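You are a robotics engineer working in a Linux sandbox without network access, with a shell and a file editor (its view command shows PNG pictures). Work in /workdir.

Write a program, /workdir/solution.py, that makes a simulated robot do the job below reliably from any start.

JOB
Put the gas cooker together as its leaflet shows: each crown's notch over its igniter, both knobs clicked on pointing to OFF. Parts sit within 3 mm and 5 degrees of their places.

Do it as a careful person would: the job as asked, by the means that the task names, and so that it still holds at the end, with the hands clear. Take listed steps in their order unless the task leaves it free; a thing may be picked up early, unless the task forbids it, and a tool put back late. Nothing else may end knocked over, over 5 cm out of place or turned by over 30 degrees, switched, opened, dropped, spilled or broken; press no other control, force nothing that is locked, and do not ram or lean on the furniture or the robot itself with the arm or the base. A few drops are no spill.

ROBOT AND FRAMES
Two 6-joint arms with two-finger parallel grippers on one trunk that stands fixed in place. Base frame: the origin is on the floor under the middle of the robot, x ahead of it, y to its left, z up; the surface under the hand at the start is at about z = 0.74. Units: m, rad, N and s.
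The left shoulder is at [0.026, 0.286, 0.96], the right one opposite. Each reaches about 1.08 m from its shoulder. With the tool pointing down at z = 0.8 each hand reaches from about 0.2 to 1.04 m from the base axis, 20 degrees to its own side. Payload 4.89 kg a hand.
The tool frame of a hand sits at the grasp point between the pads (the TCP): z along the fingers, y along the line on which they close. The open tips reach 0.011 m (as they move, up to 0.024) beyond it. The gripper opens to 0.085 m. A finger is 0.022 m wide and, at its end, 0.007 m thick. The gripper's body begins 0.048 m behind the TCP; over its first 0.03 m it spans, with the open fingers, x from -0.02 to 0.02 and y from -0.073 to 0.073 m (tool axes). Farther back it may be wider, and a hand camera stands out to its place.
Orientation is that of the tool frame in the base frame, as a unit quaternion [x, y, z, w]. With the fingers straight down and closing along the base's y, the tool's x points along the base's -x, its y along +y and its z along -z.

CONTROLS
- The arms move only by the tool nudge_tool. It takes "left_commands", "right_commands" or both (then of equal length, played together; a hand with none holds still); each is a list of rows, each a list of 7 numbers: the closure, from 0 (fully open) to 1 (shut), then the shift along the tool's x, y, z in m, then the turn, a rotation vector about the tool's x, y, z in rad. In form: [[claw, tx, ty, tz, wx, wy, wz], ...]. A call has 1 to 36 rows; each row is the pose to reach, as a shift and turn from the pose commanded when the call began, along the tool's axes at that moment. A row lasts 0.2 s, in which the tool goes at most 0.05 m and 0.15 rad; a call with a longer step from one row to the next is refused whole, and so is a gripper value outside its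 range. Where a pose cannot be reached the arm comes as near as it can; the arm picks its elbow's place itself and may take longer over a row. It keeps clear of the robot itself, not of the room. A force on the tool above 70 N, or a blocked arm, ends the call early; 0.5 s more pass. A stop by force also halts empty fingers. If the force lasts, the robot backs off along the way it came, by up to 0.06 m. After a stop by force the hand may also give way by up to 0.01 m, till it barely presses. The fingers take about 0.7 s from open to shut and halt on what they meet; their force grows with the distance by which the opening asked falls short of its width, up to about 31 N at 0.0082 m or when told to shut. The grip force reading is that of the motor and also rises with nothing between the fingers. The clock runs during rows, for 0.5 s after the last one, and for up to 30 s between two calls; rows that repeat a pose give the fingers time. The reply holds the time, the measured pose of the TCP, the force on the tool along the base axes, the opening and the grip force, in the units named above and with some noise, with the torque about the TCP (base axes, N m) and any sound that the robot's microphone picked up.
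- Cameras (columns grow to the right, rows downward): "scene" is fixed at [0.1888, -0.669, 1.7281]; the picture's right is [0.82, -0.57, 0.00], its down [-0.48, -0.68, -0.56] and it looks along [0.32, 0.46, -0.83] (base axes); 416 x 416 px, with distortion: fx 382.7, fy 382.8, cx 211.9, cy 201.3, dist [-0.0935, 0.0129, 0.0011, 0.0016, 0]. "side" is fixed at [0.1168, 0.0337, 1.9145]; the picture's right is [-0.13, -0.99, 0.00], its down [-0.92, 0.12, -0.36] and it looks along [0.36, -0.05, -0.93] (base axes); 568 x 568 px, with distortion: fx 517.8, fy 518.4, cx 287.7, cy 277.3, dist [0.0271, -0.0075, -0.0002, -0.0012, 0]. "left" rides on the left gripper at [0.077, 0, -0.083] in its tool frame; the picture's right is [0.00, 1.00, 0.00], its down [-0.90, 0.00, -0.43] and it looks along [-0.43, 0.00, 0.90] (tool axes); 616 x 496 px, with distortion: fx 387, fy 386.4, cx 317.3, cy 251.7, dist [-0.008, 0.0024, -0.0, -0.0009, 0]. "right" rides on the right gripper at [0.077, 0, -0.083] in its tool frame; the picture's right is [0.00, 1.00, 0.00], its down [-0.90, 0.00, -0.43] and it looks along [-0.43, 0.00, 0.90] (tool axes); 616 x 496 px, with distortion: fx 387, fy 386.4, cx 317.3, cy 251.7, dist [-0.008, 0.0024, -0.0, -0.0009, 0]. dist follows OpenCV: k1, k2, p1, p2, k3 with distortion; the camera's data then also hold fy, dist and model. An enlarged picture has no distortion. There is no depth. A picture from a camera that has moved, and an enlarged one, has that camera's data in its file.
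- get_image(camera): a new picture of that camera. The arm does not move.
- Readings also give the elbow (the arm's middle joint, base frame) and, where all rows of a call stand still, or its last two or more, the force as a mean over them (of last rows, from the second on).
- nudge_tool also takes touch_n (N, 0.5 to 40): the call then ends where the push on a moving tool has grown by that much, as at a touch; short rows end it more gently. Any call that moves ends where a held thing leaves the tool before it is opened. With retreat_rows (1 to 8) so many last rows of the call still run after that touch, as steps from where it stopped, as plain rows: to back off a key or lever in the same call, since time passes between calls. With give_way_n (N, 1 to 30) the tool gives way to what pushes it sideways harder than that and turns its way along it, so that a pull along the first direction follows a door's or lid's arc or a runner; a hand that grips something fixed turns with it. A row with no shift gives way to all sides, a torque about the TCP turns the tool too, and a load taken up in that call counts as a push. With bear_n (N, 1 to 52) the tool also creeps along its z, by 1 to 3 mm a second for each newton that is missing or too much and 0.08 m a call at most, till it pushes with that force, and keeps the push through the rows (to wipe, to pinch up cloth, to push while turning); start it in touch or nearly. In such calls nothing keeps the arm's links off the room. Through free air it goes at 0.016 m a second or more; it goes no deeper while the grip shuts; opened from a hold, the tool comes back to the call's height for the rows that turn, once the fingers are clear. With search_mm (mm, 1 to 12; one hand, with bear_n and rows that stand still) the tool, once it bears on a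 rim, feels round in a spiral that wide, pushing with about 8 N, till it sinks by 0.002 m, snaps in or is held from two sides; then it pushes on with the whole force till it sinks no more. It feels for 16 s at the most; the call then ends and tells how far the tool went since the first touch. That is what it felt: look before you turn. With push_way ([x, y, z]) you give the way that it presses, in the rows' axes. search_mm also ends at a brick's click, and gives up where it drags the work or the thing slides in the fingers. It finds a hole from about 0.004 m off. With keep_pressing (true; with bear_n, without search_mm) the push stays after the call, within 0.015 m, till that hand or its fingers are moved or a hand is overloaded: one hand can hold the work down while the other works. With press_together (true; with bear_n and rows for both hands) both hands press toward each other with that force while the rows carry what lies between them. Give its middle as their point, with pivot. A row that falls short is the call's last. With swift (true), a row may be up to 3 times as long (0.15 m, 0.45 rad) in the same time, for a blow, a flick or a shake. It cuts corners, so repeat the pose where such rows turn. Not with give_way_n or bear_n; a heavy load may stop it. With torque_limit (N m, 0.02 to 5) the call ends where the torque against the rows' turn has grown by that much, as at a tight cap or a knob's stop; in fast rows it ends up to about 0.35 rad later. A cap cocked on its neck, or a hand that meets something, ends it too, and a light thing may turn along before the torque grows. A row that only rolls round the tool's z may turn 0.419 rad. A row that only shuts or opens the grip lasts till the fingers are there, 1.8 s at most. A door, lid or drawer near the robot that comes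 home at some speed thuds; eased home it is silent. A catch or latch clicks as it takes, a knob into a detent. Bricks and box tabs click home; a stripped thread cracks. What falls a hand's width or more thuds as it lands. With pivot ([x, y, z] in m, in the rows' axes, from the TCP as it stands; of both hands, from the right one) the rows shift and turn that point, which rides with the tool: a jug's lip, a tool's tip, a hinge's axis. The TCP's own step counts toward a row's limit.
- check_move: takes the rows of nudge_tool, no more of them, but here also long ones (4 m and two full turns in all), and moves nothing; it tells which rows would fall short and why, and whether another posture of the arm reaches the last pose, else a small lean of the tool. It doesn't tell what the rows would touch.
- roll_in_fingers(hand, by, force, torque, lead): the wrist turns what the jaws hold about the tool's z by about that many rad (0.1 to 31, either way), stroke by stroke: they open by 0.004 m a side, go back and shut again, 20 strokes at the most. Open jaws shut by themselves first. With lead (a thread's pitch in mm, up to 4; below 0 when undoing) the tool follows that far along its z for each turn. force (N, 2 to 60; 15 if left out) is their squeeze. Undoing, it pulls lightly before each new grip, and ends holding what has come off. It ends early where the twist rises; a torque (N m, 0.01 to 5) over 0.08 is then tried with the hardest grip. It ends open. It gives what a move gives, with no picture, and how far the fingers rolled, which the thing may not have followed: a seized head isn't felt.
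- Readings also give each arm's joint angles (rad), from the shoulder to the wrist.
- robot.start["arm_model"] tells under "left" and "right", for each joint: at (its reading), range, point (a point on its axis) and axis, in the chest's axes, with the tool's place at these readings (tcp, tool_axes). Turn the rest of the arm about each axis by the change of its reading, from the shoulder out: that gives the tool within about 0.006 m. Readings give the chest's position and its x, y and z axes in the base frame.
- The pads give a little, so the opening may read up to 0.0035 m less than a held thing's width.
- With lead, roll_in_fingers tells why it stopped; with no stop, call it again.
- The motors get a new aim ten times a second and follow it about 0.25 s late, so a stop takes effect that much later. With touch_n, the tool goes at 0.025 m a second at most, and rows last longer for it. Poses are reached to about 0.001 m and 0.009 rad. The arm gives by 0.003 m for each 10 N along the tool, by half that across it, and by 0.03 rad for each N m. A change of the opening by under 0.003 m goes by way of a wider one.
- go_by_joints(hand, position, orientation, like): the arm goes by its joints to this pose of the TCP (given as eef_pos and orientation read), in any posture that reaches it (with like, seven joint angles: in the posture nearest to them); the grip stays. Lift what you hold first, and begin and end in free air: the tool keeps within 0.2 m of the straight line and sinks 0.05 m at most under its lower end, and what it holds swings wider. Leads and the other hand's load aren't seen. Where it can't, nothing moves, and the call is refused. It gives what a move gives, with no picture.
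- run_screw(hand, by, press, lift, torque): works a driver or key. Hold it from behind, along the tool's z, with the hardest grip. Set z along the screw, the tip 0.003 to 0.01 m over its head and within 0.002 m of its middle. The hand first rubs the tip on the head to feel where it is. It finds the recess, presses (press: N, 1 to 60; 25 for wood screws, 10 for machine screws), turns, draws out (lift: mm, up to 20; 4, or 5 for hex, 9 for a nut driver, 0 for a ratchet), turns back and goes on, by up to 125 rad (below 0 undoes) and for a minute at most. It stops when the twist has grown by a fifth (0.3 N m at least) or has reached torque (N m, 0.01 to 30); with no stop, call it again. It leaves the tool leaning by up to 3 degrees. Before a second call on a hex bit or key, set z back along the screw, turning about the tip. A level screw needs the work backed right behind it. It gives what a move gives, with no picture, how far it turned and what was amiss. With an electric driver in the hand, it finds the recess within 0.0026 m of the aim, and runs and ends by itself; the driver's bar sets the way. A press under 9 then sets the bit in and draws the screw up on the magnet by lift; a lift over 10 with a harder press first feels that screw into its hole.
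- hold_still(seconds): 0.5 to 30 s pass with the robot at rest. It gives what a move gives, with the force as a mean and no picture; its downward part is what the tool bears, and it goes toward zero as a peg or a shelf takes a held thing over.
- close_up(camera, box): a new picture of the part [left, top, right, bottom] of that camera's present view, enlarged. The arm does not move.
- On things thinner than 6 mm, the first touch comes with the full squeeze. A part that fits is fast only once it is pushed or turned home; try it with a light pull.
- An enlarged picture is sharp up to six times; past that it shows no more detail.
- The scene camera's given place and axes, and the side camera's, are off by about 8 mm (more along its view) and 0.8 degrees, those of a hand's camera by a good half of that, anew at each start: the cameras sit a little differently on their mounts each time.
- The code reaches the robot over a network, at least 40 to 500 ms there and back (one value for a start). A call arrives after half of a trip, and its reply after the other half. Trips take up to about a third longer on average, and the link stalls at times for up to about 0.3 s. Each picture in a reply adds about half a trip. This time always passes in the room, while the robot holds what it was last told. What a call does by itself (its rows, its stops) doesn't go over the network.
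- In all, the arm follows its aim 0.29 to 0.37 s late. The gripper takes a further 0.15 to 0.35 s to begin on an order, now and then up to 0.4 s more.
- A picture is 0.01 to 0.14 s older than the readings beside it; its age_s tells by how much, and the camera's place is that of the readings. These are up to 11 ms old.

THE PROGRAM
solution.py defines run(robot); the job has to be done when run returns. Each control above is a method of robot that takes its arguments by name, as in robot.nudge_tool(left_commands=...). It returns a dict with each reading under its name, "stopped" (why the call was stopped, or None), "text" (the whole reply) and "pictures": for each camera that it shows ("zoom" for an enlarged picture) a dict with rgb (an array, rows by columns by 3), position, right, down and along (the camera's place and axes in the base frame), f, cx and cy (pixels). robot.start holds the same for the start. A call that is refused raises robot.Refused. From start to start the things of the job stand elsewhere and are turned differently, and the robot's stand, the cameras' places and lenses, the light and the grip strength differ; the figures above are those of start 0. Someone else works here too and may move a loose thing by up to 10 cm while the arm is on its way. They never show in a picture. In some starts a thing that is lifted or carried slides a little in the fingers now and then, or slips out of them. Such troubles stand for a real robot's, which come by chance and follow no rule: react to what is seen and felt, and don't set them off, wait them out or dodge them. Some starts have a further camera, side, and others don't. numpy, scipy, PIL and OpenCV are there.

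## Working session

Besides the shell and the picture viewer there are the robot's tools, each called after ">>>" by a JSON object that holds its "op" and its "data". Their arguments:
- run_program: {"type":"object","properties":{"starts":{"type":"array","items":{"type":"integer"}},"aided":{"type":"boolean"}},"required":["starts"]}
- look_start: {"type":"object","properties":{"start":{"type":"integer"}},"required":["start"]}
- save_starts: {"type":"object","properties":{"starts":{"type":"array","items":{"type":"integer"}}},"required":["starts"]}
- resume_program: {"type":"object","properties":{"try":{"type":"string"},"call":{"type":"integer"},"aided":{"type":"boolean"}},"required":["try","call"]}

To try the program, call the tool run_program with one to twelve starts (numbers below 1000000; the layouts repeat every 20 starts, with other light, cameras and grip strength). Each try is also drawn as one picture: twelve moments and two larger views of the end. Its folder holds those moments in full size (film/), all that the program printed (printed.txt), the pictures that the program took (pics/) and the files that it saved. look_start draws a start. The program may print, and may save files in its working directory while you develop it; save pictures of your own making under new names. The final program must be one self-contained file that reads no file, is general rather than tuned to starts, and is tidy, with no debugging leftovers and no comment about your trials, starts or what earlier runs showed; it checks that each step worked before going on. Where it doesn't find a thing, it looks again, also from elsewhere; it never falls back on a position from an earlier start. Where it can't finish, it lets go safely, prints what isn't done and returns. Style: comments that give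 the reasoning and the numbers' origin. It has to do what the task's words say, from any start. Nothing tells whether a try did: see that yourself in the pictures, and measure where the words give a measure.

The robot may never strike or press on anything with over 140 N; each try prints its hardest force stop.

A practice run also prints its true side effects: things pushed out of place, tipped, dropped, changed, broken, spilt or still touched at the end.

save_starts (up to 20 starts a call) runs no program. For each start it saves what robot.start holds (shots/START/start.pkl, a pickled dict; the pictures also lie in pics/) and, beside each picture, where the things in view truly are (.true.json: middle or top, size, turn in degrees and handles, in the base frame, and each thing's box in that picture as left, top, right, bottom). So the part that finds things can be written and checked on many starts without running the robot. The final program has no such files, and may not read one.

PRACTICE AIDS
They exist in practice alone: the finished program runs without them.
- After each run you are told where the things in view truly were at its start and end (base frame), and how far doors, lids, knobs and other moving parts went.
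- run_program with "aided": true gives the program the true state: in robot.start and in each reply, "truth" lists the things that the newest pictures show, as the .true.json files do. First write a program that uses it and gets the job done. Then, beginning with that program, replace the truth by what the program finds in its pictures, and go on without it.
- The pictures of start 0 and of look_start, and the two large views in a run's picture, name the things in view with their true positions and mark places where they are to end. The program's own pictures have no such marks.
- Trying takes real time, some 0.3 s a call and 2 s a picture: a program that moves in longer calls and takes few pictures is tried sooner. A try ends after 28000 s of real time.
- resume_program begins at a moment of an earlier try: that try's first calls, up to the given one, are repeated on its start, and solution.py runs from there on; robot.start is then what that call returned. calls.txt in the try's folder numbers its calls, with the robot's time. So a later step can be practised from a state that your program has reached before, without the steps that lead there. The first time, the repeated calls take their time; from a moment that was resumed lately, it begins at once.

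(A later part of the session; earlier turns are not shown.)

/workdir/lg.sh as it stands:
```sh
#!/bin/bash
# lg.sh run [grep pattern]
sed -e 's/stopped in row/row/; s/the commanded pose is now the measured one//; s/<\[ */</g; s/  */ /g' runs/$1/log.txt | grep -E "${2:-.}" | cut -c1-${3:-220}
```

```bash
cd /workdir && sed -n 1,300p src/g_job.py
```

```text
# ---------------------------------------------------------------------------
# The job
# ---------------------------------------------------------------------------

class Part:
    """A part in the pose in which it was last seen, and how sure that sighting was (0 to 1)."""

    def __init__(self, shape, pose, sure=1.0):
        self.shape, self.pose, self.sure = shape, pose, sure

    @property
    def middle(self):
        return apply(self.pose, self.shape.middle)

    def hulls(self):
        return [apply(self.pose, hull) for hull in self.shape.hulls]


class Step(Part):
    """A part in its place: on which burner and where on the cooker. Its pose follows from the cooker's."""

    def __init__(self, shape, size, place):
        super().__init__(shape, None)
        self.size, self.place = size, place
        self.name = shape.name if size in shape.name else f'{shape.name} of the {size} burner'

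    def covers(self, other):
        """Whether this part has to come off before the other can be handled."""
        stack = ('pan', 'crown', 'cap', 'grid')
        return (self.size == other.size and self.shape.kind in stack
                and other.shape.kind in stack[:stack.index(self.shape.kind)])


def leaflet_steps():
    """The leaflet's steps in their order: pans, crowns, caps, grids, knobs.

    A pan lies on the plate. A crown's ring (10 mm over its foot) lies on the 22 mm burner, with its
    notch toward the knobs, where the igniter stands. A cap's disc (8 mm over its foot) lies on the
    crown. A grid's legs stand on the plate inside the sockets. A knob sits on its spindle's collar,
    with its stripe toward the burners, where OFF is marked.
    """
    return [Step(shapes[size], size, shift(at + np.multiply(offset, MM)) @ turn(Z * yaw))
            for shapes, offset, yaw in ((PANS, (0, 0, 0), 0), (CROWNS, (0, 0, 12), np.pi), (CAPS, (0, 0, 29), 0),
                                        (dict.fromkeys(BURNER_AT, GRID), (0, 0, 0.7), 0),
                                        (dict.fromkeys(BURNER_AT, KNOB), SPINDLE_OFFSET / MM + (0, 0, 2), 0))
            for size, at in BURNER_AT.items()]


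def misfit(shape, pose, goal):
    """How far a part is from its place, as a share of what is allowed.

    The job allows 3 mm and 5 degrees, of which some is kept for the error of measuring. Caps and
    knobs are glossy black, so their height and slope are measured less well; but one that is not
    home rides 8 mm or more high. A grid with one leg out of its socket slopes by only 3 degrees.
    """
    error = inverse(goal) @ pose
    middle = apply(error, shape.middle) - shape.middle
    high, tilted, twisted = {'cap': (4, 5, 5), 'knob': (4.5, 5, 4.5), 'grid': (2.6, 2, 3.5)}.get(shape.kind, (2.6, 3.5, 3.5))
    twist = wrap(yaw_of(error), shape.period) if shape.period else 0
    return max(norm(middle[:2]) / (2.4 * MM), abs(middle[2]) / (high * MM), tilt_of(error) / (tilted * DEG), abs(twist) / (twisted * DEG))


# How far over its seat a part first meets the cooker: a pan meets the burner, a crown the igniter,
# a cap the crown, a grid the sockets and a knob the spindle.
ENTRY = {'pan': 22 * MM, 'crown': 12 * MM, 'cap': 8 * MM, 'grid': 7 * MM, 'knob': 15 * MM}
# A true match is believed at 0.5 or more even in deep shade, and mostly at 0.7; a false one seldom above 0.45.
LIKELY, CERTAIN = 0.47, 0.6


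class Bench:
    """What lies on the table, and how the hands get about and look at it."""

    def __init__(self, robot):
        readings = dict(robot.start)
        self.hands = [Hand(robot, readings, name) for name in ('left', 'right')]
        self.steps = leaflet_steps()
        self.cooker = None
        self.fitted = []    # the steps that are done
        self.loose = []     # sightings of the other parts
        self.surveys = 0

    def things(self, but=()):
        return [part for part in self.fitted + self.loose if part.sure > LIKELY and part not in but]

    def terrain(self, but=(), floor=0.0):
        if self.cooker is None:
            # Nothing of the job stands higher than this, the leaflet aside.
            return Terrain(TABLE + 0.12, [])
        hulls = [apply(self.cooker, hull) for hull in cooker_hulls()]
        hulls += [apply(part.pose, solid) for part in self.things(but) for solid in part.shape.solids]
        return Terrain(self.cooker[2, 3] - PLATE_HEIGHT, hulls, floor)

    def middle(self):
        """The middle of the work: the cooker's, or straight ahead while that is not known."""
        if self.cooker is None:
            return np.array([0.57, 0, TABLE + PLATE_HEIGHT])
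        return apply(self.cooker, PLATE.mean(axis=0))

    def hand_for(self, point):
        return self.hands[int(point[1] < self.middle()[1])]

    # ----- getting about -----

    def park(self, hand):
        rest = shift([0.36, self.middle()[1] + 0.37 * hand.side, TABLE + 0.31]) @ DOWN
        if gap(hand.pose, rest)[0] > 0.02:
            hand.move(*route(hand, rest, self.terrain()), step=0.048)

    def travel(self, hand, target):
        """Take a hand to a pose through free air, with the other hand out of the way."""
        self.park(self.hands[hand is self.hands[0]])
        stopped = hand.move(*route(hand, target, self.terrain()), step=0.03 if hand.load else 0.048)
        if stopped:
            raise Trouble(f'the {hand.name} hand was stopped on its way ({stopped})')

    def view_from(self, hand, eye, pitch, yaw=0.0):
        self.travel(hand, camera_pose(eye, pitch, yaw))
        return hand.look()

    def eye_for(self, hand, point, back, inward, height):
        """A place for the camera over a point; never far out, where a wall or the shelf may be."""
        x, y, _ = self.middle()
        return np.clip(point + [-back, -hand.side * inward, height], (0.22, y - 0.4, 0), (x + 0.2, y + 0.4, 2))

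    def view_of(self, hand, point, back=0.02, inward=0.0, height=0.24):
        eye = self.eye_for(hand, point, back, inward, height)
        # Aimed a little beyond the point, which then shows above the fingers.
        return self.view_from(hand, eye, np.arctan2(point[0] - eye[0], height) + 8 * DEG)

    def slanted_view_of(self, hand, part, first):
        """A second picture of a part, well apart from the first and from a side where nothing hides it."""
        terrain, rim = self.terrain(), part.middle + circle(0.4 * part.shape.width, 0, 8)

        def drawback(offset):
            eye = self.eye_for(hand, part.middle, *offset)
            sight_lines = rim[:, None] + np.linspace(0.03, 0.4, 20)[:, None] * (eye - rim[:, None])
            return np.mean(terrain.depth(sight_lines, terrain.tight) > 0) + max(1 - norm(eye - first.eye) / 0.08, 0)

        return self.view_of(hand, part.middle, *min(((0.1, 0.06, 0.21), (0.1, -0.06, 0.21), (0, 0.11, 0.21), (0, -0.11, 0.21)),
                                                    key=drawback))

    def masked(self, views, shape, point=None):
        """The views without the fitted things that could pass for a part's edges, and without
        the plate if the part lies beside the cooker, where the plate may hide it."""
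        known = self.fitted + [Part(COOKER, self.cooker)]
        hulls = [hull for part in known if part.shape.cue == shape.cue for hull in part.hulls()]
        if point is not None and not over_cooker(self.cooker, point, 0.4 * shape.width):
            hulls.append(apply(self.cooker, PLATE))
        return [view.without(hulls) for view in views]

    # ----- the cooker -----

    def set_cooker(self, pose):
        """Take in the cooker's pose, and face each hand's own measure of it the same way."""
        self.cooker = pose
        for step in self.steps:
            step.pose = pose @ step.place
        for hand in self.hands:
            if hand.cooker[:3, 0] @ pose[:3, 0] < 0:
                hand.cooker = hand.cooker @ turn(Z * np.pi)

    def overviews(self, hand, rows):
        return [self.view_from(hand, (x, 0.12 * hand.side, TABLE + 0.40), 12 * DEG) for x in rows]

    def find_cooker(self):
        """Find the cooker, and measure it and each camera's mount. Gives the pictures taken."""
        views = {hand: [] for hand in self.hands}
        for rows in ((0.42, 0.58), (0.33, 0.5), (0.46, 0.66)):
            for hand in self.hands:
                views[hand] += self.overviews(hand, rows)
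            score, guess = sweep(COOKER, sum(views.values(), []), TABLE + PLATE_HEIGHT, 1)[0]
            if score < 0.4:
                continue
            self.cooker = guess
            if all(self.measure_cooker(hand, guess, views[hand]) for hand in self.hands[::-1]):
                self.set_cooker(face_cooker(self.hands[1].cooker, sum(views.values(), [])))
                return sum(views.values(), [])
            self.cooker = None
        raise Missing('the cooker was not found')

    def measure_cooker(self, hand, guess, views):
        """Only turning the camera tells its mount's error from the cooker's place, so look from three sides."""
        for yaw, slant in ((0, 35), (75, 15), (-75, 15)):
            eye = guess[:3, 3] + 0.29 * (Z * np.cos(slant * DEG) - heading(yaw * DEG) * np.sin(slant * DEG))
            views.append(self.view_from(hand, eye, (slant + 6) * DEG, yaw * DEG))
        hand.mount, hand.cooker, miss = calibrate(guess, views)
        return miss is not None and miss < 0.6

    def follow_cooker(self, hand, view, resting=()):
        """See by its sockets whether the cooker stands where it did, and measure it anew if not. Tells if it has moved."""
        def shifted(pose):
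            return norm(apply(pose, SOCKETS) - apply(hand.cooker, SOCKETS)).max() > 2 * MM

        view = view.without([hull for part in self.fitted + list(resting) for hull in part.hulls()])
        match, pose = settle(COOKER, hand.cooker, [view], 3, spread((2, 2, FIXED), (FIXED, FIXED, FIXED)))
        note('sockets', match, agreement(COOKER, pose, view)[1], pose[:3, 3] - hand.cooker[:3, 3])
        if agreement(COOKER, pose, view)[1] < 0.12 or (match > 0.35 and not shifted(pose)):
            return False
        views = self.overviews(hand, self.middle()[0] - np.array([0.15, 0]))
        guesses = [hand.cooker] + [guess for _, guess in sweep(COOKER, views, hand.cooker[2, 3], 3)]
        match, pose = max((settle(COOKER, guess, views, 9, FLAT) for guess in guesses), key=lambda trial: trial[0])
        pose = max((pose, pose @ turn(Z * np.pi)), key=lambda way: way[:3, 0] @ hand.cooker[:3, 0])
        note('cooker again', match, pose, hand.cooker)
        if match < 0.35 or not shifted(pose):
            return False
        move = pose @ inverse(hand.cooker)
        for each in self.hands:
            each.cooker = move @ each.cooker
        self.set_cooker(move @ self.cooker)
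        return True

    # ----- the loose parts -----

    def rivals(self, part):
        """Other sightings that would be the same thing: at the same spot, and alike in colour and size."""
        return [other for other in self.loose if other is not part and other.shape.cue == part.shape.cue
                and 0.5 < other.shape.width / part.shape.width < 2
                and norm((other.middle - part.middle)[:2]) < 0.3 * max(other.shape.width, part.shape.width)]

    def remember(self, part):
        """Keep a sighting, unless a surer one says that something else lies there."""
        rivals = self.rivals(part)
        if all(other.sure < max(part.sure, LIKELY) or other.shape is part.shape for other in rivals):
            self.loose = [other for other in self.loose if other not in rivals or part.sure < LIKELY] + [part]

    def survey(self, shapes, views=()):
        """Look over the whole table for these parts; each survey looks from other places than the last."""
        middle, views = self.middle(), list(views)
        spots = ([(-0.15, 0.37), (0.04, 0.37), (0.04, 0.08)], [(-0.22, 0.1), (-0.22, 0.4), (-0.05, 0.28), (0.1, 0.4), (0.1, 0.12)],
                 [(-0.1, 0.05), (-0.28, 0.25), (-0.08, 0.42), (0.12, 0.28), (0.12, 0.0)])[self.surveys % 3]
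        self.surveys += 1
        for hand in self.hands:
            views += [self.view_from(hand, (max(middle[0] + x, 0.25), middle[1] + y * hand.side, middle[2] + 0.32), 10 * DEG)
                      for x, y in spots]
        self.loose = [part for part in self.loose if part.shape not in shapes]
        found = [Part(shape, pose, sure) for shape in shapes
                 for sure, pose in candidates(shape, self.masked(views, shape), self.cooker)[:5]]
        for part in sorted(found, key=lambda part: -part.sure):
            self.remember(part)

    def follow_neighbours(self, hand, view):
        """Bring those loose parts up to date that a picture shows are no longer where they were seen."""
        for part in self.things(but=self.fitted):
            views = self.masked([view], part.shape, part.middle)
            if agreement(part.shape, part.pose, views[0])[1] > 0.8 and settle(part.shape, part.pose, views, 6, NEAR)[0] < 0.3:
                part.sure = 0.4
                for sure, pose in candidates(part.shape, views, hand.cooker, part.middle, 0.13)[:1]:
                    if sure > LIKELY:
                        part.sure, part.pose = sure, pose
                note('neighbour', part.shape.name, part.sure, part.pose)

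    def inspect(self, shape, point):
        """Look closely for a part near a point. Gives the hand, the part and the pictures, or None."""
        hand = self.hand_for(point)
        first = self.view_of(hand, point)
        self.loose = [part for part in self.loose if part.shape is not shape or norm((part.middle - point)[:2]) > 0.03]
        self.follow_neighbours(hand, first)
        best, aim, views = (Part(shape, None, LIKELY), None), None, None
        for sure, pose in candidates(shape, self.masked([first], shape), hand.cooker, point, 0.17)[:4]:
            guess = Part(shape, pose)
            if any(other.sure > max(sure, CERTAIN) or other.shape is shape and other.sure > LIKELY for other in self.rivals(guess)):
                continue
            if aim is None or norm(guess.middle - aim) > 0.08:
                aim = guess.middle
                above = first if norm((aim - point)[:2]) < 0.07 else self.view_of(hand, aim)
                views = [above, self.slanted_view_of(hand, guess, above)]
            sure, pose = make_out(shape, pose, self.masked(views, shape, guess.middle), hand.cooker, self.terrain())
            part = Part(shape, pose, sure)
            note('made out', shape.name, sure, pose, view=views[1], pose=pose, shape=shape)
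            if sure > max([best[0].sure] + [other.sure for other in self.rivals(part) if other.shape is not shape]):
                best = part, views
            if best[0].sure > CERTAIN:
                break
        if best[1] is None:
            return None
        self.remember(best[0])
        return hand, *best

    def find(self, shape, lead, near):
        """Look for a part: first where it was last (lead), then at its likely places, those near
        a point first; when none is left, survey again. Gives the hand, the part and the pictures."""
        points = [] if lead is None else [lead]
        for round_ in range(4):
            if round_:
                self.survey([shape])
            # Faint sightings are only worth a look once a fresh survey has brought nothing better.
            likely = [part for part in self.loose if part.shape is shape and (round_ or part.sure > 0.35)]
            likely.sort(key=lambda part: 0.1 * norm(part.middle - near) - min(part.sure, 0.55))
            for point in points + [part.middle for part in likely]:
                found = self.inspect(shape, point)
                if found:
                    return found
            points = []
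        raise Missing(f'the {shape.name} was not found')


class Job(Bench):
    """Handling the parts, step by step."""
```

```bash
cd /workdir && sed -n 301,620p src/g_job.py
```

```text
    def __init__(self, robot):
        super().__init__(robot)
        self.leads = {}         # shape: the point where the part that was last handled should be
        self.in_the_way = []    # shapes of the parts to be laid aside before anything else, the last one first
        self.failed = []        # tool poses from which a grip did not work
        self.used_spots = []
        self.grip = None
        self.in_doubt = False   # whether a mishap may have disturbed the fitted parts

    def undone(self):
        return [step for step in self.steps if step not in self.fitted]

    # ----- picking up and laying down -----

    def free_spots(self, hand, shape, point, terrain):
        """Up to ten places on the hand's side of the table with room for a part, as (cost, spot)."""
        room = np.vstack([circle(r, MM, 32) for r in np.linspace(0, 0.7 * shape.width + 0.015, 8)])
        middle = self.middle() * [1, 1, 0] + (terrain.table + BOARD) * Z
        # The table's front edge is about 0.2 m before the cooker's middle.
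        spots = [middle + [x, y * hand.side, 0] for x in np.arange(-0.1 + 0.3 * shape.width, 0.16, 0.04)
                 for y in np.arange(0.17, 0.5, 0.04)]
        # The edge of a board cannot be felt in advance, so a spot is not used twice if there are others.
        spots = [(3 * norm(spot - point) + 3 * any(norm(spot - used) < 0.05 for used in self.used_spots)
                  + 1000 * max(terrain.depth(spot + room, terrain.roomy), 0), spot) for spot in spots]
        spread_out = []
        for cost, spot in sorted(spots, key=lambda option: option[0]):
            if all(norm(spot - other) > 0.07 for _, other in spread_out):
                spread_out.append((cost, spot))
        return spread_out[:10]

    def plan(self, hand, part, step, but=()):
        """How to pick a part up: (cost, grip, whether it can go straight to the step's place)."""
        shape, pose = part.shape, part.pose
        # It lies on the table or on a board, so the ground there is as high as its lowest point, up to a board's height.
        floor = min(apply(pose, shape.corners)[:, 2].min(), hand.cooker[2, 3] - PLATE_HEIGHT + BOARD)
        terrain = self.terrain([part, *but], floor)
        cost, grip = grip_for_fitting(hand, shape, pose, hand.cooker @ step.place, terrain, self.failed) if step else (np.inf, None)
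        if cost > EASY:
            spots = self.free_spots(hand, shape, part.middle, terrain)
            other_cost, other = grip_for_resting(hand, shape, pose, spots, terrain, self.failed, cost - 2)
            if other:
                return picking_costs(hand, pose, [other], terrain, self.failed)[0][0], other, False
        return cost, grip, True

    def make_room(self, hand, part, step, cost):
        """If another part keeps the fingers from this one, have that laid aside first. Tells whether one does."""
        movable = [other for other in self.things() if other.shape is not part.shape and other.shape not in self.in_the_way
                   and norm(other.middle - part.middle) < 0.2
                   and not (other in self.fitted and (other.shape is KNOB or any(top.covers(other) for top in self.fitted)))]
        # Undoing a step is the worse of the two.
        eased, other = least((self.plan(hand, part, step, [other])[0] + 5 * (other in self.fitted), other) for other in movable)
        if eased > min(cost - 8, HOPELESS):
            return False
        if other in self.fitted and part.shape not in self.in_the_way:
            self.in_the_way.append(part.shape)      # or it would be walled in again at once
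        self.take_away(other)
        return True

    def take_away(self, part):
        print(f'The {part.shape.name} is in the way.')
        if part in self.fitted:
            self.fitted.remove(part)
            self.remember(Part(part.shape, part.pose))
        self.in_the_way.append(part.shape)
        self.leads[part.shape] = part.middle

    def pick(self, hand, part, views, grip):
        """Grip a part and lift it clear."""
        shape = part.shape
        hand.closure = 1 - grip.opening / FULL_OPENING
        self.failed.append(part.pose @ grip.tool)
        self.travel(hand, part.pose @ grip.tool @ shift(-Z * 0.045))
        # It may have been moved meanwhile: a last look from just above.
        views = self.masked(views + [hand.look()], shape, part.middle)
        closer = settle(shape, part.pose, views, 3, LEVEL if shape.kind == 'cap' and tilt_of(part.pose) < 0.1 * DEG else NEAR)[1]
        match, share = agreement(shape, closer, views[-1])
        note('closer', shape.name, match, share, closer)
        if share > 0.25 and match < 0.45 * part.sure:
            raise Trouble(f'the {shape.name} is no longer where it was seen')
        target = closer @ grip.tool
        hand.move(target, step=0.005, touch_n=6)
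        if np.any(np.greater(gap(hand.pose, target), (3 * MM, 4 * DEG))):
            raise Trouble(f'the fingers did not get down to the {shape.name}')
        hand.open_to(0)
        note('gripped', hand.opening, grip.width, (inverse(target) @ hand.pose)[:3, 3])
        if not max(grip.width - 4 * MM, 1.5 * MM) < hand.opening < grip.width + 4 * MM:
            raise Trouble(f'the fingers did not close on the {shape.name} as expected')
        self.failed.pop()
        self.loose.remove(part)
        # The pads have drawn the part to their middle and turned it to lie along them.
        slip = (inverse(hand.pose) @ target)[:3, 3] * [1, 0, 1]
        hand.load, self.grip = (shape, shift(slip) @ inverse(grip.tool)), grip
        hand.move(shift(Z * 0.025) @ hand.pose, step=0.015)

    def let_go(self, hand, distance=0.035):
        """Open the fingers, and draw them back along their length."""
        opening = self.grip.opening if hand.load else min(hand.opening + 0.01, FULL_OPENING)
        hand.load = None
        if hand.closure > 1 - opening / FULL_OPENING:
            hand.open_to(opening)
        hand.move(hand.pose @ shift(-Z * distance), step=0.015)
        hand.closure = 0.0

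    def set_down(self, hand):
        """Lower the held part till it touches, and leave it there."""
        shape, held = hand.load
        height = apply(hand.pose @ held, shape.corners)[:, 2].min() - (hand.cooker[2, 3] - PLATE_HEIGHT)
        hand.move(shift(-Z * (height + 3 * MM)) @ hand.pose, step=0.004, touch_n=5)
        part = Part(shape, hand.pose @ held, CERTAIN)
        note('set down', shape.name, part.pose, hand.pose, self.hands[0].readings['stopped'])
        self.remember(part)
        self.leads[shape] = part.middle
        # One that is let go at a tilt tips toward the hand, which has to leave it room.
        self.let_go(hand, 0.035 + shape.width * (tilt_of(part.pose) > 20 * DEG))

    def lay_down(self, hand):
        """Lay the held part on a free spot of the table, as nearly upright as the grip allows."""
        (shape, held), terrain = hand.load, self.terrain()
        spots = self.free_spots(hand, shape, hand.pose[:3, 3], terrain)
        cost, pose = best_resting(hand, shape, held, spots, self.grip.points, terrain)
        note('lay down', shape.name, cost, pose)
        if cost < HOPELESS:
            self.used_spots.append(apply(pose, shape.middle) * [1, 1, 0] + (terrain.table + BOARD) * Z)
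            self.travel(hand, shift(Z * 0.012) @ pose @ inverse(held))
        self.set_down(hand)

    # ----- fitting and checking -----

    def measure_in_hand(self, hand):
        """Measure from a picture how the part sits in the fingers."""
        shape, held = hand.load
        view = hand.look()
        guess, axes = view.tool @ held, view.tool[:3, :3]
        # Between flat pads a part tends to slide, or else to swing about the line on which they close.
        # The slope of a small black part is hard to see, so there the plainer accounts get a head start.
        accounts = [(0.0, spread((6, 6, 6), (12, 12, 12)))]
        if shape.kind in ('cap', 'knob'):
            accounts += [(0.1, spread((6, 6, 6), (FIXED, 12, FIXED), axes)), (0.18, spread((6, 6, 6), (FIXED,) * 3))]

        def best_fit(guesses, reach):
            trials = [(*settle(shape, start, [view], reach, prior), bonus) for start in guesses for bonus, prior in accounts]
            return max(trials, key=lambda trial: trial[0] + trial[2])[:2]

        match, pose = best_fit([guess], 3)
        if match < 0.65:
            pinch = apply(view.tool, Z * (finger_reach(hand.opening) - 5 * MM))
            guesses = [shift(axes @ [x * MM, 0, z * MM]) @ turned(guess, axes[:, 1] * swung * DEG, pinch)
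                       for x, z, swung in ((0, 0, 0), (-7, 0, 0), (7, 0, 0), (0, 7, 0), (0, 0, -10), (0, 0, 10), (0, 0, -22), (0, 0, 22))]
            match, pose = max((match + 0.05, pose), best_fit(guesses, 6), key=lambda trial: trial[0])
        note('in hand', shape.name, match, inverse(view.tool) @ pose, held, view=view, pose=pose, shape=shape)
        if match < 0.3:
            raise Trouble(f'the {shape.name} cannot be made out in the fingers')
        hand.load = shape, inverse(view.tool) @ pose

    def place(self, hand, step):
        """Carry the held part to its place, line it up there and lower it onto its seat."""
        shape, terrain = step.shape, self.terrain()
        goal = best_placing(hand, shape, hand.load[1], hand.cooker @ step.place, self.grip.points, terrain)[1]
        entry = ENTRY[shape.kind] + 3 * MM
        hover = entry + (17 if shape.kind in ('pan', 'crown') else 9) * MM

        def over(height):
            return shift(Z * height) @ goal @ inverse(hand.load[1])

        self.travel(hand, over(hover))
        for _ in range(4):
            self.measure_in_hand(hand)
            if awkwardness(hand, over(0), self.grip.points, terrain) > 2 * BLOCKED:
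                raise Trouble(f'the {shape.name} has shifted too far in the fingers')
            hand.move(over(hover), over(entry), step=0.01)
            if gap(hand.pose, over(entry))[0] > 1.2 * MM:
                hand.move(over(entry))
            note('entry', (hand.pose[:3, 3] - over(entry)[:3, 3]))
            hand.heard = ''
            stopped = hand.move(over(-2.5 * MM), step=0.003, touch_n=7)
            short = hand.pose[2, 3] - over(0)[2, 3]
            note('lowered', stopped, short, hand.pose[:3, 3] - over(0)[:3, 3], hand.reading('wrist_force'))
            if shape is KNOB and not hand.clicked:
                # The hole has next to no play, so the hand feels round for the spindle.
                hand.play([hand.pose] * 10, bear_n=15, search_mm=3)
                note('search', hand.clicked, hand.pose[:3, 3] - over(0)[:3, 3])
            if hand.clicked if shape is KNOB else short < 3.5 * MM:
                self.leads[shape] = step.middle
                self.let_go(hand)
                return
            hand.move(shift(Z * (hover - short)) @ hand.pose, step=0.01)
        raise Trouble(f'the {step.name} would not go down onto its seat')

    def sits_right(self, hand, step, views, strictness=1.0):
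        """Whether these views show a part in its place."""
        shape, goal = step.shape, hand.cooker @ step.place
        others = [part for part in self.fitted + [Part(COOKER, self.cooker)] if part is not step
                  and (part.shape.cue == shape.cue or part in self.fitted and part.covers(step))]
        views = [view.without([hull for part in others for hull in part.hulls()]) for view in views]
        # A slope has to be clearly the better account, as a shadow's edge can pass for one.
        (level, pose), (sloping, other) = (settle(shape, goal, views, 3, prior) for prior in (LEVEL, NEAR))
        if sloping > level + (0.1 if shape.kind in ('cap', 'knob') else 0.03):
            level, pose = sloping, other
        pointed = not shape.pointer or point_the_way(shape, pose, views)[1] > 0.25
        sights = support(shape, pose, views)[1]
        note('check', step.name, len(views), level, sights, pointed, misfit(shape, pose, goal), view=views[-1], pose=pose, shape=shape)
        return pointed and sights > 0.4 and level > 0.4 * strictness and misfit(shape, pose, goal) < 1 / strictness

    def check(self, hand, step):
        """Look whether a part sits in its place; a close call is decided with more pictures from other sides."""
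        views = []
        for back, inward, strictness in ((0.07, 0.0, 1.3), (-0.02, 0.05, 1.1), (0.03, -0.07, 1.0)):
            views.append(self.view_of(hand, step.middle, back, inward, 0.19))
            if len(views) == 1 and self.follow_cooker(hand, views[0], [step]):
                return self.check(hand, step)
            if self.sits_right(hand, step, views, strictness):
                return True
        return False

    def review(self):
        """Check all fitted parts again, and take back the steps that no longer hold."""
        self.in_doubt = False
        for step in sorted(self.fitted, key=lambda step: step.size):
            # A cap hides its crown, but could not sit right if the crown did not.
            hidden = step.shape.kind == 'crown' and any(top.covers(step) for top in self.fitted)
            if not hidden and not self.check(self.hand_for(step.middle), step):
                print(f'The {step.name} no longer sits right.')
                self.fitted.remove(step)
                self.remember(Part(step.shape, step.pose))

    # ----- the whole -----

    def advance(self, step):
        """Handle one part: the one for this step, or whatever has to be laid aside first."""
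        covering = [other for other in self.fitted if other.covers(step)]
        if covering and not self.in_the_way:
            self.take_away(max(covering, key=self.steps.index))
        shape = self.in_the_way[-1] if self.in_the_way else step.shape
        hand, part, views = self.find(shape, self.leads.get(shape), step.middle)
        self.leads[shape] = part.middle
        aim = None if self.in_the_way else step
        if aim and misfit(shape, part.pose, hand.cooker @ step.place) < 1 and self.check(hand, step):
            self.loose.remove(part)     # it has come to rest in its place
        else:
            cost, grip, straight = self.plan(hand, part, aim)
            note('grip', shape.name, hand.name, cost, straight, part.pose, grip and part.pose @ grip.tool)
            if cost > BLOCKED and self.make_room(hand, part, aim, cost):
                return
            if cost > HOPELESS:
                raise Trouble(f'the fingers cannot get at the {shape.name}')
            self.in_doubt |= bool(over_cooker(self.cooker, part.middle, shape.width / 2))
            self.pick(hand, part, views, grip)
            if not straight:
                self.lay_down(hand)
                del self.in_the_way[-1:]
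                return
            self.place(hand, step)
            if not self.check(hand, step):
                self.remember(Part(shape, step.pose))
                raise Trouble(f'the {step.name} does not sit right')
        self.fitted.append(step)
        del self.leads[shape]
        self.failed, self.used_spots = [], []

    def recover(self, trouble):
        """After a mishap: lay down what is held, and get the fingers clear."""
        print(f'Trouble: {trouble}.')
        if isinstance(trouble, Dropped):
            self.leads[trouble.shape] = np.array([*trouble.point[:2], self.cooker[2, 3] - 0.03])
        for hand in self.hands:
            if hand.closure:
                self.in_doubt |= bool(over_cooker(self.cooker, hand.pose[:3, 3], 0.02))
                for action in (self.lay_down, self.set_down):
                    try:
                        if hand.load:
                            action(hand)
                    except Dropped as dropped:
                        return self.recover(dropped)
                    except Trouble as further:
                        print(f'Trouble: {further}.')
                if hand.closure:
                    self.let_go(hand)

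    def assemble(self):
        self.survey({step.shape for step in self.steps}, self.find_cooker())
        # Ten tries would do if nothing went wrong.
        for _ in range(50):
            try:
                if self.undone():
                    self.advance(self.undone()[0])
                if not self.undone() or self.in_doubt and not self.in_the_way:
                    self.review()
                if not self.undone():
                    return
            except Trouble as trouble:
                self.recover(trouble)

    def run(self):
        try:
            self.assemble()
        except (Missing, Trouble) as reason:
            print(f'Stopped: {reason}.')
        for hand in self.hands:
            self.park(hand)
        names = ', '.join(step.name for step in self.undone())
        print(f'Not done: {names}.' if names else 'The cooker is put together.')


def run(robot):
    Job(robot).run()
```

```bash
cd /workdir && ./lg.sh 015_start19 "pan|Trouble" 200 | head -60
```

```text
 [37 p15] survey small cap 0.80@589,176 0.39@593,-254 0.39@560,125 0.37@591,112; small drip pan 0.83@522,384; knob 0.82@753,256 0.40@594,109 0.38@768,-275 0.38@396,-56 0.37@708,-254; large cap 0.81@58
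 [41 p17] made out large drip pan 0.886 <518.8 -508. 747.9] tilt 0.0 yaw -0.0> | vs truth [-0.2 -0. -0.1] tilt 0.0/0 yaw 0.0
 [41 p17] grip large drip pan right 1.12 True <518.8 -508. 747.9] tilt 0.0 yaw -0.0> <528.7 -451.8 776.6] tilt 159.0 yaw 170.0> 
 [43 p18] closer large drip pan 0.767 0.879 <518.9 -508. 747.8] tilt 0.1 yaw 0.0> 
 [48 p19] in hand large drip pan 0.643 <0.2 -41. 46.9] tilt 156.6 yaw 170.9> <-1.1 -43. 48. ] tilt 159.0 yaw 170.7> | vs truth [2.1 0.8 1.3] tilt 2.6/2 yaw 0.0
Trouble: the large drip pan has shifted too far in the fingers.
 [48 p19] lay down large drip pan 2.44 <526.1 -477.8 760.4] tilt 15.0 yaw -0.4> 
 [50 p19] set down large drip pan <527.1 -477. 749.7] tilt 14.5 yaw -0.1> <535.6 -430. 789.7] tilt 171.1 yaw 170.3> None 
 [56 p21] made out large drip pan 0.887 <526.2 -483.5 748.2] tilt 0.0 yaw 0.0> | vs truth [-0.8 0.5 0.2] tilt 0.0/0 yaw 0.0
 [56 p21] grip large drip pan right 1.09 True <526.2 -483.5 748.2] tilt 0.0 yaw 0.0> <536.2 -427.3 776.9] tilt 159.0 yaw 170.0> 
 [58 p22] closer large drip pan 0.815 0.881 <526.3 -483.5 748. ] tilt 0.1 yaw 0.0> 
 [63 p23] in hand large drip pan 0.634 <0.5 -41.1 46.8] tilt 156.7 yaw 170.8> <0.1 -43. 47.9] tilt 159.0 yaw 170.7> | vs truth [2. 0.9 2.1] tilt 2.6/2 yaw 0.0
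Trouble: the large drip pan has shifted too far in the fingers.
 [63 p23] lay down large drip pan 2.67 <526.7 -558.1 760.4] tilt 15.0 yaw -20.3> 
 [65 p23] set down large drip pan <525.8 -557.8 749.3] tilt 14.3 yaw -20.5> <550.4 -516.7 789.2] tilt 171.1 yaw 149.7> None 
 [71 p25] made out large drip pan 0.858 <524.2 -561.7 744.9] tilt 5.8 yaw -0.1> | vs truth [ 0.2 -0.5 -0.2] tilt 5.8/6 yaw 0.0
 [71 p25] grip large drip pan right 0.256 True <524.2 -561.7 744.9] tilt 5.8 yaw -0.1> <524.2 -507.8 779.3] tilt 164.8 yaw 179.9> 
 [73 p26] closer large drip pan 0.773 0.877 <524.2 -561.7 744.7] tilt 5.8 yaw -0.1> 
 [78 p27] in hand large drip pan 0.637 <1.2 -40.9 47.4] tilt 156.5 yaw 179.6> <0.1 -43. 48. ] tilt 159.0 yaw 180.0> | vs truth [1.8 1. 1.1] tilt 2.6/2 yaw 0.0
Trouble: the large drip pan has shifted too far in the fingers.
 [78 p27] lay down large drip pan 5.43 <526.3 -477.9 760.4] tilt 15.0 yaw -19.9> 
 [80 p27] set down large drip pan <526.4 -478.4 751.7] tilt 14.2 yaw -20.2> <544. -433.7 791.9] tilt 170.7 yaw 159.6> None 
 [86 p29] made out large drip pan 0.898 <525.1 -483.9 747.7] tilt 0.0 yaw 0.0> | vs truth [ 0.1 0.1 -0.3] tilt 0.0/0 yaw 0.0
 [86 p29] grip large drip pan right 1.12 True <525.1 -483.9 747.7] tilt 0.0 yaw 0.0> <535. -427.6 776.5] tilt 159.0 yaw 170.0> 
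 [88 p30] closer large drip pan 0.779 0.874 <525. -483.9 747.8] tilt 0.1 yaw 0.0> 
 [93 p31] in hand large drip pan 0.674 <0.3 -41.3 46.3] tilt 157.1 yaw 170.9> <-0.7 -43. 47.3] tilt 159.0 yaw 170.7> | vs truth [-1.2 1.6 1. ] tilt 2.0/2 yaw 0.0
Trouble: the large drip pan has shifted too far in the fingers.
 [93 p31] lay down large drip pan 5.51 <526.1 -477.8 760.4] tilt 15.0 yaw -0.4> 
 [95 p31] set down large drip pan <526.3 -477.8 751.6] tilt 14.0 yaw -0.3> <535. -430.7 791. ] tilt 171.1 yaw 170.1> None 
 [101 p33] made out large drip pan 0.896 <525.6 -484.3 748. ] tilt 0.0 yaw -0.0> | vs truth [-0.4 -0.3 -0. ] tilt 0.0/0 yaw 0.0
 [101 p33] grip large drip pan right 1.12 True <525.6 -484.3 748. ] tilt 0.0 yaw -0.0> <535.5 -428. 776.7] tilt 159.0 yaw 170.0> 
 [103 p34] closer large drip pan 0.808 0.869 <525.5 -484.3 748.1] tilt 0.1 yaw -0.0> 
 [108 p35] in hand large drip pan 0.637 <0.8 -41. 48.7] tilt 156.9 yaw 170.7> <1. -43. 48.2] tilt 159.0 yaw 170.7> | vs truth [1.4 0.4 1.7] tilt 2.2/2 yaw 0.0
 [112 p36] in hand large drip pan 0.631 <0.9 -41. 48.6] tilt 156.7 yaw 170.6> <0.8 -41. 48.7] tilt 156.9 yaw 170.7> | vs truth [2.1 1. 1.3] tilt 0.4/0 yaw 0.0
 [118 p37] check large drip pan 1 0.677 1 True 0.338 | vs truth [ 0.1 -0.1 0.3] tilt 0.0/0 yaw 0.0
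 [121 p38] check large drip pan 1 0.612 1 True 0.448 | vs truth [ 0.2 -0.3 0.3] tilt 0.0/0 yaw 0.0
 [125 p40] made out small drip pan 0.858 <523.2 385.3 748.2] tilt 0.0 yaw 0.0> | vs truth [0.2 0.3 0.2] tilt 0.0/0 yaw 0.0
 [125 p40] grip small drip pan left 1.12 True <523.2 385.3 748.2] tilt 0.0 yaw 0.0> <523.2 334.2 776.9] tilt 159.0 yaw -180.0> 
 [127 p41] closer small drip pan 0.759 0.876 <523.3 385.3 748.3] tilt 0.1 yaw 0.0> 
 [132 p42] in hand small drip pan 0.674 <0. 36. 45.5] tilt 157.0 yaw -179.7> <-0.5 37.4 46.5] tilt 159.0 yaw 180.0> | vs truth [2.1 0.3 1.8] tilt 2.1/2 yaw 0.0
 [138 p43] check small drip pan 1 0.592 1 True 0.466 | vs truth [ 0.2 -0.3 0.7] tilt 0.0/0 yaw 0.0
 [338 p102] check large drip pan 1 0.697 0.751 True 0.254 | vs truth [ 0.6 -0.1 0.4] tilt 0.0/0 yaw 0.0
 [347 p106] check small drip pan 1 0.629 0.769 True 0.324 | vs truth [-0.2 -0.1 0.6] tilt 0.0/0 yaw 0.0
```

```bash
cd /workdir && ./lg.sh 015_start5 "." 200 | grep -B8 -A6 "did not get down"
```

```text
 [134 p41] in hand large cap 0.704 <-0.8 -0. 28.1] tilt 180.0 yaw -120.0> <0.2 0. 27.3] tilt 180.0 yaw -120.0> | vs truth [1.3 0.2 0.3] tilt 0.3/0 yaw 0.0
 [135 p41] entry [-0.8 -0.4 -0.5] 
 [136 p41] lowered None -0.000331 [-0.5 0.5 -0.3] [0.3, 0.5, 4.0] 
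 [140 p42] sockets 0.807 0.686 [0.3 0.1 0. ] 
 [140 p42] check large cap 1 0.852 1 True 0.496 | vs truth [-0.4 0.6 1. ] tilt 0.0/0 yaw 0.0
 [145 p44] made out small cap 0.728 <618. 269.9 748.8] tilt 0.0 yaw -0.0> | vs truth [ 0. -0.1 0.8] tilt 0.0/0 yaw 0.0
 [145 p44] grip small cap left 8.15e-05 True <618. 269.9 748.8] tilt 0.0 yaw -0.0> <618. 269.9 777.7] tilt 180.0 yaw 180.0> 
 [147 p45] closer small cap 0.787 1 <617.9 270.2 748.9] tilt 0.0 yaw -0.0> 
Trouble: the fingers did not get down to the small cap.
 [154 p47] made out small cap 0.763 <617.9 270. 749.2] tilt 0.0 yaw -0.0> | vs truth [-0.1 -0. 1.2] tilt 0.0/0 yaw 0.0
 [154 p47] grip small cap left 0.0245 True <617.9 270. 749.2] tilt 0.0 yaw -0.0> <617.9 270. 778.1] tilt 180.0 yaw 150.0> 
 [156 p48] closer small cap 0.744 1 <617.8 270. 748.9] tilt 0.0 yaw -0.0> 
 [158 p48] gripped 0.047 0.047 [ 0.6 1. -1.6] 
 [161 p49] in hand small cap 0.762 <-0.7 0. 30.6] tilt 180.0 yaw 150.0> <-0.6 0. 30.5] tilt 180.0 yaw 150.0> | vs truth [-0. -0.2 1.4] tilt 0.2/0 yaw 0.0
 [162 p49] entry [ 0.5 -0.7 -0.2] 
--
 [231 p67] lowered TOUCH 0.0125 [ 0.1 0.1 12.5] [-0.2, 1.3, 1.2] 
 [232 p67] call left row 10 (left hand): it sank and bears again, or is held from two sides; {'the left tool went since the first touch': [-0.0006, -0.0004, -0.0117], 'heard': 'snap'} <505.2 72.3 848.
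 [232 p67] search True [-0.3 0.2 0.8] 
 [236 p68] sockets 0.813 0.424 [-0.1 0. 0. ] 
 [236 p68] check knob of the large burner 1 0.767 1 True 0.386 | vs truth [-0.4 -0.2 1.9] tilt 0.0/0 yaw -0.1
 [241 p70] made out knob 0.854 <779.6 -84.7 741.5] tilt 0.0 yaw 179.5> | vs truth [-0.4 0.3 1.2] tilt 0.0/0 yaw 0.5
 [241 p70] grip knob right 2.23 False <779.6 -84.7 741.5] tilt 0.0 yaw 179.5> <779.6 -84.7 767.9] tilt 180.0 yaw 169.5> 
 [243 p71] closer knob 0.782 1 <779.7 -84.8 741.4] tilt 0.7 yaw -179.3> 
Trouble: the fingers did not get down to the knob.
 [250 p73] made out knob 0.849 <779.8 -84.7 741.5] tilt 0.0 yaw 179.5> | vs truth [-0.2 0.3 1.2] tilt 0.0/0 yaw 0.5
 [250 p73] grip knob right 3.76 False <779.8 -84.7 741.5] tilt 0.0 yaw 179.5> <779.8 -84.7 771.9] tilt 180.0 yaw -160.5> 
 [252 p74] closer knob 0.812 1 <779.6 -84.9 741.4] tilt 1.0 yaw -179.8> 
 [254 p74] gripped 0.0356 0.036 [0.6 1.2 0.6] 
 [255 p74] lay down knob 0.587 <743.7 -270. 748.3] tilt 0.0 yaw 160.0> 
 [257 p74] set down knob <742. -269.5 749.5] tilt 0.3 yaw 159.8> <741.5 -269.4 779.3] tilt 179.7 yaw 179.8> TOUCH 
```

```bash
cd /workdir && ls runs/015_start5 | grep -v pkl; sed -n 144,152p runs/015_start5/calls.txt | cut -c1-600; echo; sed -n 241,247p runs/015_start5/calls.txt | cut -c1-600
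```

```text
calls.txt
film
film.png
log.txt
pics
printed.txt
solution.py
144 281.9 s nudge_tool
145 282.0 s get_image
146 283.9 s nudge_tool
147 283.9 s get_image
148 286.9 s nudge_tool
149 288.4 s nudge_tool
150 290.1 s nudge_tool
151 291.7 s nudge_tool
152 291.7 s get_image

241 453.0 s get_image
242 455.5 s nudge_tool
243 455.6 s get_image
244 458.8 s nudge_tool
245 460.5 s nudge_tool
246 462.2 s nudge_tool
247 464.1 s nudge_tool
```

```bash
cd /workdir && for s in 6 19; do ./lg.sh 015_start$s "small crown" 200; done; grep -h "lowered" runs/015_start*/log.txt | wc -l
```

```text
 [37 p15] survey small cap 0.81@438,289 0.44@741,-335 0.38@543,-254 0.35@728,-326; small drip pan 0.77@488,394; knob 0.79@691,170 0.38@623,111 0.37@575,22 0.37@735,-332 0.37@349,-44; large cap 0.72@53
 [113 p36] made out small crown 0.822 <464.3 171.9 747.1] tilt 0.0 yaw 98.3> | vs truth [ 0.3 -0.1 -0.9] tilt 0.0/0 yaw 0.3
 [113 p36] grip small crown left 0.478 True <464.3 171.9 747.1] tilt 0.0 yaw 98.3> <464.3 171.9 781.4] tilt 180.0 yaw 98.3> 
 [115 p37] closer small crown 0.706 1 <464.8 172. 747. ] tilt 0.3 yaw 99.5> 
 [120 p38] in hand small crown 0.77 <-0.4 0.5 34.4] tilt 179.5 yaw -1.4> <-0.6 0. 34.8] tilt 180.0 yaw -0.0> | vs truth [ 0.2 0.3 -1.1] tilt 0.3/0 yaw 2.4
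 [126 p39] check small crown 1 0.819 1 True 0.781 | vs truth [-0.4 -0.2 -1.2] tilt 0.0/0 yaw 0.4
 [128 p40] check small crown 2 0.811 2 True 0.804 | vs truth [-0.8 -0.2 -0.9] tilt 0.0/0 yaw 0.3
 [168 p52] check small crown 1 0.798 1 True 0.806 | vs truth [-0.3 -0.2 -0.4] tilt 0.0/0 yaw 0.3
 [170 p53] check small crown 2 0.786 2 True 0.888 | vs truth [-0.4 -0.4 -0. ] tilt 0.0/0 yaw -0.0
 [37 p15] survey small cap 0.80@589,176 0.39@593,-254 0.39@560,125 0.37@591,112; small drip pan 0.83@522,384; knob 0.82@753,256 0.40@594,109 0.38@768,-275 0.38@396,-56 0.37@708,-254; large cap 0.81@58
 [161 p50] made out small crown 0.887 <447.3 172. 747.8] tilt 0.0 yaw 168.3> | vs truth [ 0.3 -0. -0.2] tilt 0.0/0 yaw 0.3
 [161 p50] grip small crown left 0.339 True <447.3 172. 747.8] tilt 0.0 yaw 168.3> <447.3 172. 782.1] tilt 180.0 yaw 168.3> 
 [163 p51] closer small crown 0.787 1 <447.4 171.9 747.8] tilt 0.3 yaw 168.3> 
 [168 p52] in hand small crown 0.792 <-0. 0.3 31.5] tilt 179.8 yaw -3.2> <-0.1 0. 32.1] tilt 180.0 yaw -0.0> | vs truth [0.1 0.1 0.5] tilt 0.5/0 yaw 3.1
 [175 p53] check small crown 1 0.855 1 True 0.944 | vs truth [ 0.2 0.3 -0.4] tilt 0.0/0 yaw -0.3
 [177 p54] check small crown 2 0.839 2 True 0.898 | vs truth [ 0.2 0.5 -0.2] tilt 0.0/0 yaw -0.1
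64
```

```bash
cd /workdir && for r in runs/01[345]_start*; do ./lg.sh $(basename $r) "in hand .*crown" 200 | sed "s|^|$(basename $r)|"; done
```

```text
013_start2 [89 p29] in hand large crown 0.7172 <-0.5 0.3 33.6] tilt 178.6 yaw -179.7> <-0. 0. 31.9] tilt 180.0 yaw 180.0> | vs truth [-0.1 -0.3 1.2] tilt 1.7/2 yaw -0.1
013_start2 [118 p38] in hand small crown 0.7581 <0.5 0.5 33.3] tilt 179.3 yaw -141.2> <0.6 0. 34.3] tilt 180.0 yaw -140.0> | vs truth [0.5 0.2 0.9] tilt 0.8/1 yaw 0.8
013_start3 [96 p30] in hand large crown 0.6708 <-1.3 0.1 32.5] tilt 178.8 yaw 19.8> <-1. 0. 32.2] tilt 180.0 yaw 20.0> | vs truth [0.8 0.9 0.3] tilt 1.2/1 yaw 0.4
013_start3 [117 p35] in hand small crown 0.6943 <1.9 0.5 34. ] tilt 179.3 yaw -170.2> <1.4 0. 34.8] tilt 180.0 yaw -170.0> | vs truth [-0.1 -0.2 -1. ] tilt 0.9/1 yaw -0.6
013_start4 [88 p29] in hand large crown 0.7449 <0.6 0.3 32.4] tilt 179.6 yaw 169.9> <0.4 -0. 32.5] tilt 180.0 yaw 170.0> | vs truth [ 0.1 -1. 0.1] tilt 0.6/1 yaw 0.1
013_start4 [110 p34] in hand small crown 0.751 <0.6 0.1 33.7] tilt 179.4 yaw 179.6> <0.4 0. 34.5] tilt 180.0 yaw 180.0> | vs truth [ 0.4 -0.7 -0.3] tilt 0.5/1 yaw 0.7
013_start5 [104 p34] in hand large crown 0.7835 <-1.9 0.3 31.7] tilt 179.7 yaw 11.5> <-1.6 0. 32.3] tilt 180.0 yaw 10.0> | vs truth [0.9 0.9 1.1] tilt 0.5/0 yaw -1.5
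013_start7 [88 p29] in hand large crown 0.7448 <0.2 -0.2 31.4] tilt 179.3 yaw -179.4> <0. 0. 31.9] tilt 180.0 yaw 180.0> | vs truth [-0.1 -0.3 -0.1] tilt 0.7/0 yaw -0.8
013_start7 [108 p34] in hand small crown 0.7692 <-0.6 -0.3 33.9] tilt 178.4 yaw 29.4> <-0.5 0. 34.3] tilt 180.0 yaw 30.0> | vs truth [-0.1 -0.3 -0.5] tilt 1.6/1 yaw -0.2
013_start8 [103 p32] in hand large crown 0.7958 <0.4 -0.1 30.8] tilt 179.0 yaw 10.7> <0.1 0. 31.5] tilt 180.0 yaw 10.0> | vs truth [0.1 0.2 0.2] tilt 1.4/1 yaw -0.6
013_start8 [123 p37] in hand small crown 0.7673 <0.4 0.1 33.3] tilt 178.9 yaw 0.4> <0.4 0. 33.6] tilt 180.0 yaw -0.0> | vs truth [ 0.4 0.7 -0.6] tilt 1.4/2 yaw -0.5
014_start12 [85 p27] in hand large crown 0.7693 <0. 0.1 33.4] tilt 179.4 yaw -0.4> <0.3 0. 33.5] tilt 180.0 yaw -0.0> | vs truth [-0.6 -0.3 0.1] tilt 0.8/1 yaw -0.2
014_start14 [95 p30] in hand small crown 0.7755 <-0. -0.1 34.6] tilt 179.1 yaw -0.1> <0. 0. 34.8] tilt 180.0 yaw -0.0> | vs truth [-0.1 0.1 -1.4] tilt 1.1/1 yaw 0.4
014_start18 [97 p32] in hand small crown 0.7696 <0.4 0.4 33.2] tilt 179.4 yaw -2.6> <1. 0. 33.2] tilt 180.0 yaw -0.0> | vs truth [ 0.7 0.6 -1.3] tilt 0.8/1 yaw 2.7
015_start15 [84 p29] in hand large crown 0.693 <-0.6 0.3 32.2] tilt 179.4 yaw 179.9> <-0.8 0. 32.6] tilt 180.0 yaw 180.0> | vs truth [0.3 0.1 0.3] tilt 0.9/1 yaw -0.2
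015_start15 [102 p34] in hand small crown 0.878 <-0.8 1. 34.8] tilt 178.5 yaw 179.4> <-0.5 0. 35.3] tilt 180.0 yaw 180.0> | vs truth [-0.8 0.6 -0.6] tilt 1.8/2 yaw -0.6
015_start18 [106 p39] in hand large crown 0.753 <0.3 0.1 30.9] tilt 179.4 yaw 0.2> <0.5 0. 30.9] tilt 180.0 yaw -0.0> | vs truth [0.1 0.8 0.4] tilt 0.5/1 yaw -0.1
015_start18 [125 p44] in hand small crown 0.771 <-0.3 0.2 34.4] tilt 178.4 yaw 0.3> <-0.2 0. 34.6] tilt 180.0 yaw -0.0> | vs truth [ 0.1 0.6 -0.3] tilt 1.8/2 yaw -0.5
015_start19 [150 p47] in hand large crown 0.785 <-0. 0. 31.7] tilt 179.5 yaw 20.3> <-0.1 0. 32.4] tilt 180.0 yaw 20.0> | vs truth [-0.2 0.7 -0.1] tilt 0.5/0 yaw -0.2
015_start19 [168 p52] in hand small crown 0.792 <-0. 0.3 31.5] tilt 179.8 yaw -3.2> <-0.1 0. 32.1] tilt 180.0 yaw -0.0> | vs truth [0.1 0.1 0.5] tilt 0.5/0 yaw 3.1
015_start5 [94 p31] in hand large crown 0.782 <0.3 0.2 30.4] tilt 179.7 yaw 160.2> <0.1 -0. 31. ] tilt 180.0 yaw 160.0> | vs truth [-0.3 0.3 0.1] tilt 0.3/0 yaw -0.2
015_start5 [114 p36] in hand small crown 0.773 <-0.5 0.3 33.1] tilt 179.0 yaw 179.8> <-0.3 0. 33.3] tilt 180.0 yaw 180.0> | vs truth [0.5 0.4 0.6] tilt 1.2/1 yaw 0.2
015_start6 [101 p33] in hand large crown 0.759 <1.2 0.1 36.9] tilt 177.7 yaw 0.2> <-0.1 0. 32.1] tilt 180.0 yaw -0.0> | vs truth [-0.5 0.3 0.1] tilt 1.8/2 yaw 0.3
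015_start6 [120 p38] in hand small crown 0.77 <-0.4 0.5 34.4] tilt 179.5 yaw -1.4> <-0.6 0. 34.8] tilt 180.0 yaw -0.0> | vs truth [ 0.2 0.3 -1.1] tilt 0.3/0 yaw 2.4
015_start9 [86 p29] in hand large crown 0.728 <0.1 -0.2 31.4] tilt 178.7 yaw -179.6> <0.1 0. 31.9] tilt 180.0 yaw 180.0> | vs truth [-0.4 -0.3 0.4] tilt 1.4/1 yaw -0.5
015_start9 [119 p37] in hand small crown 0.733 <0.3 0.6 34.2] tilt 179.5 yaw -170.0> <0.4 0. 34.3] tilt 180.0 yaw -170.0> | vs truth [-0.3 -0.4 -0.7] tilt 0.6/1 yaw -0.1
```

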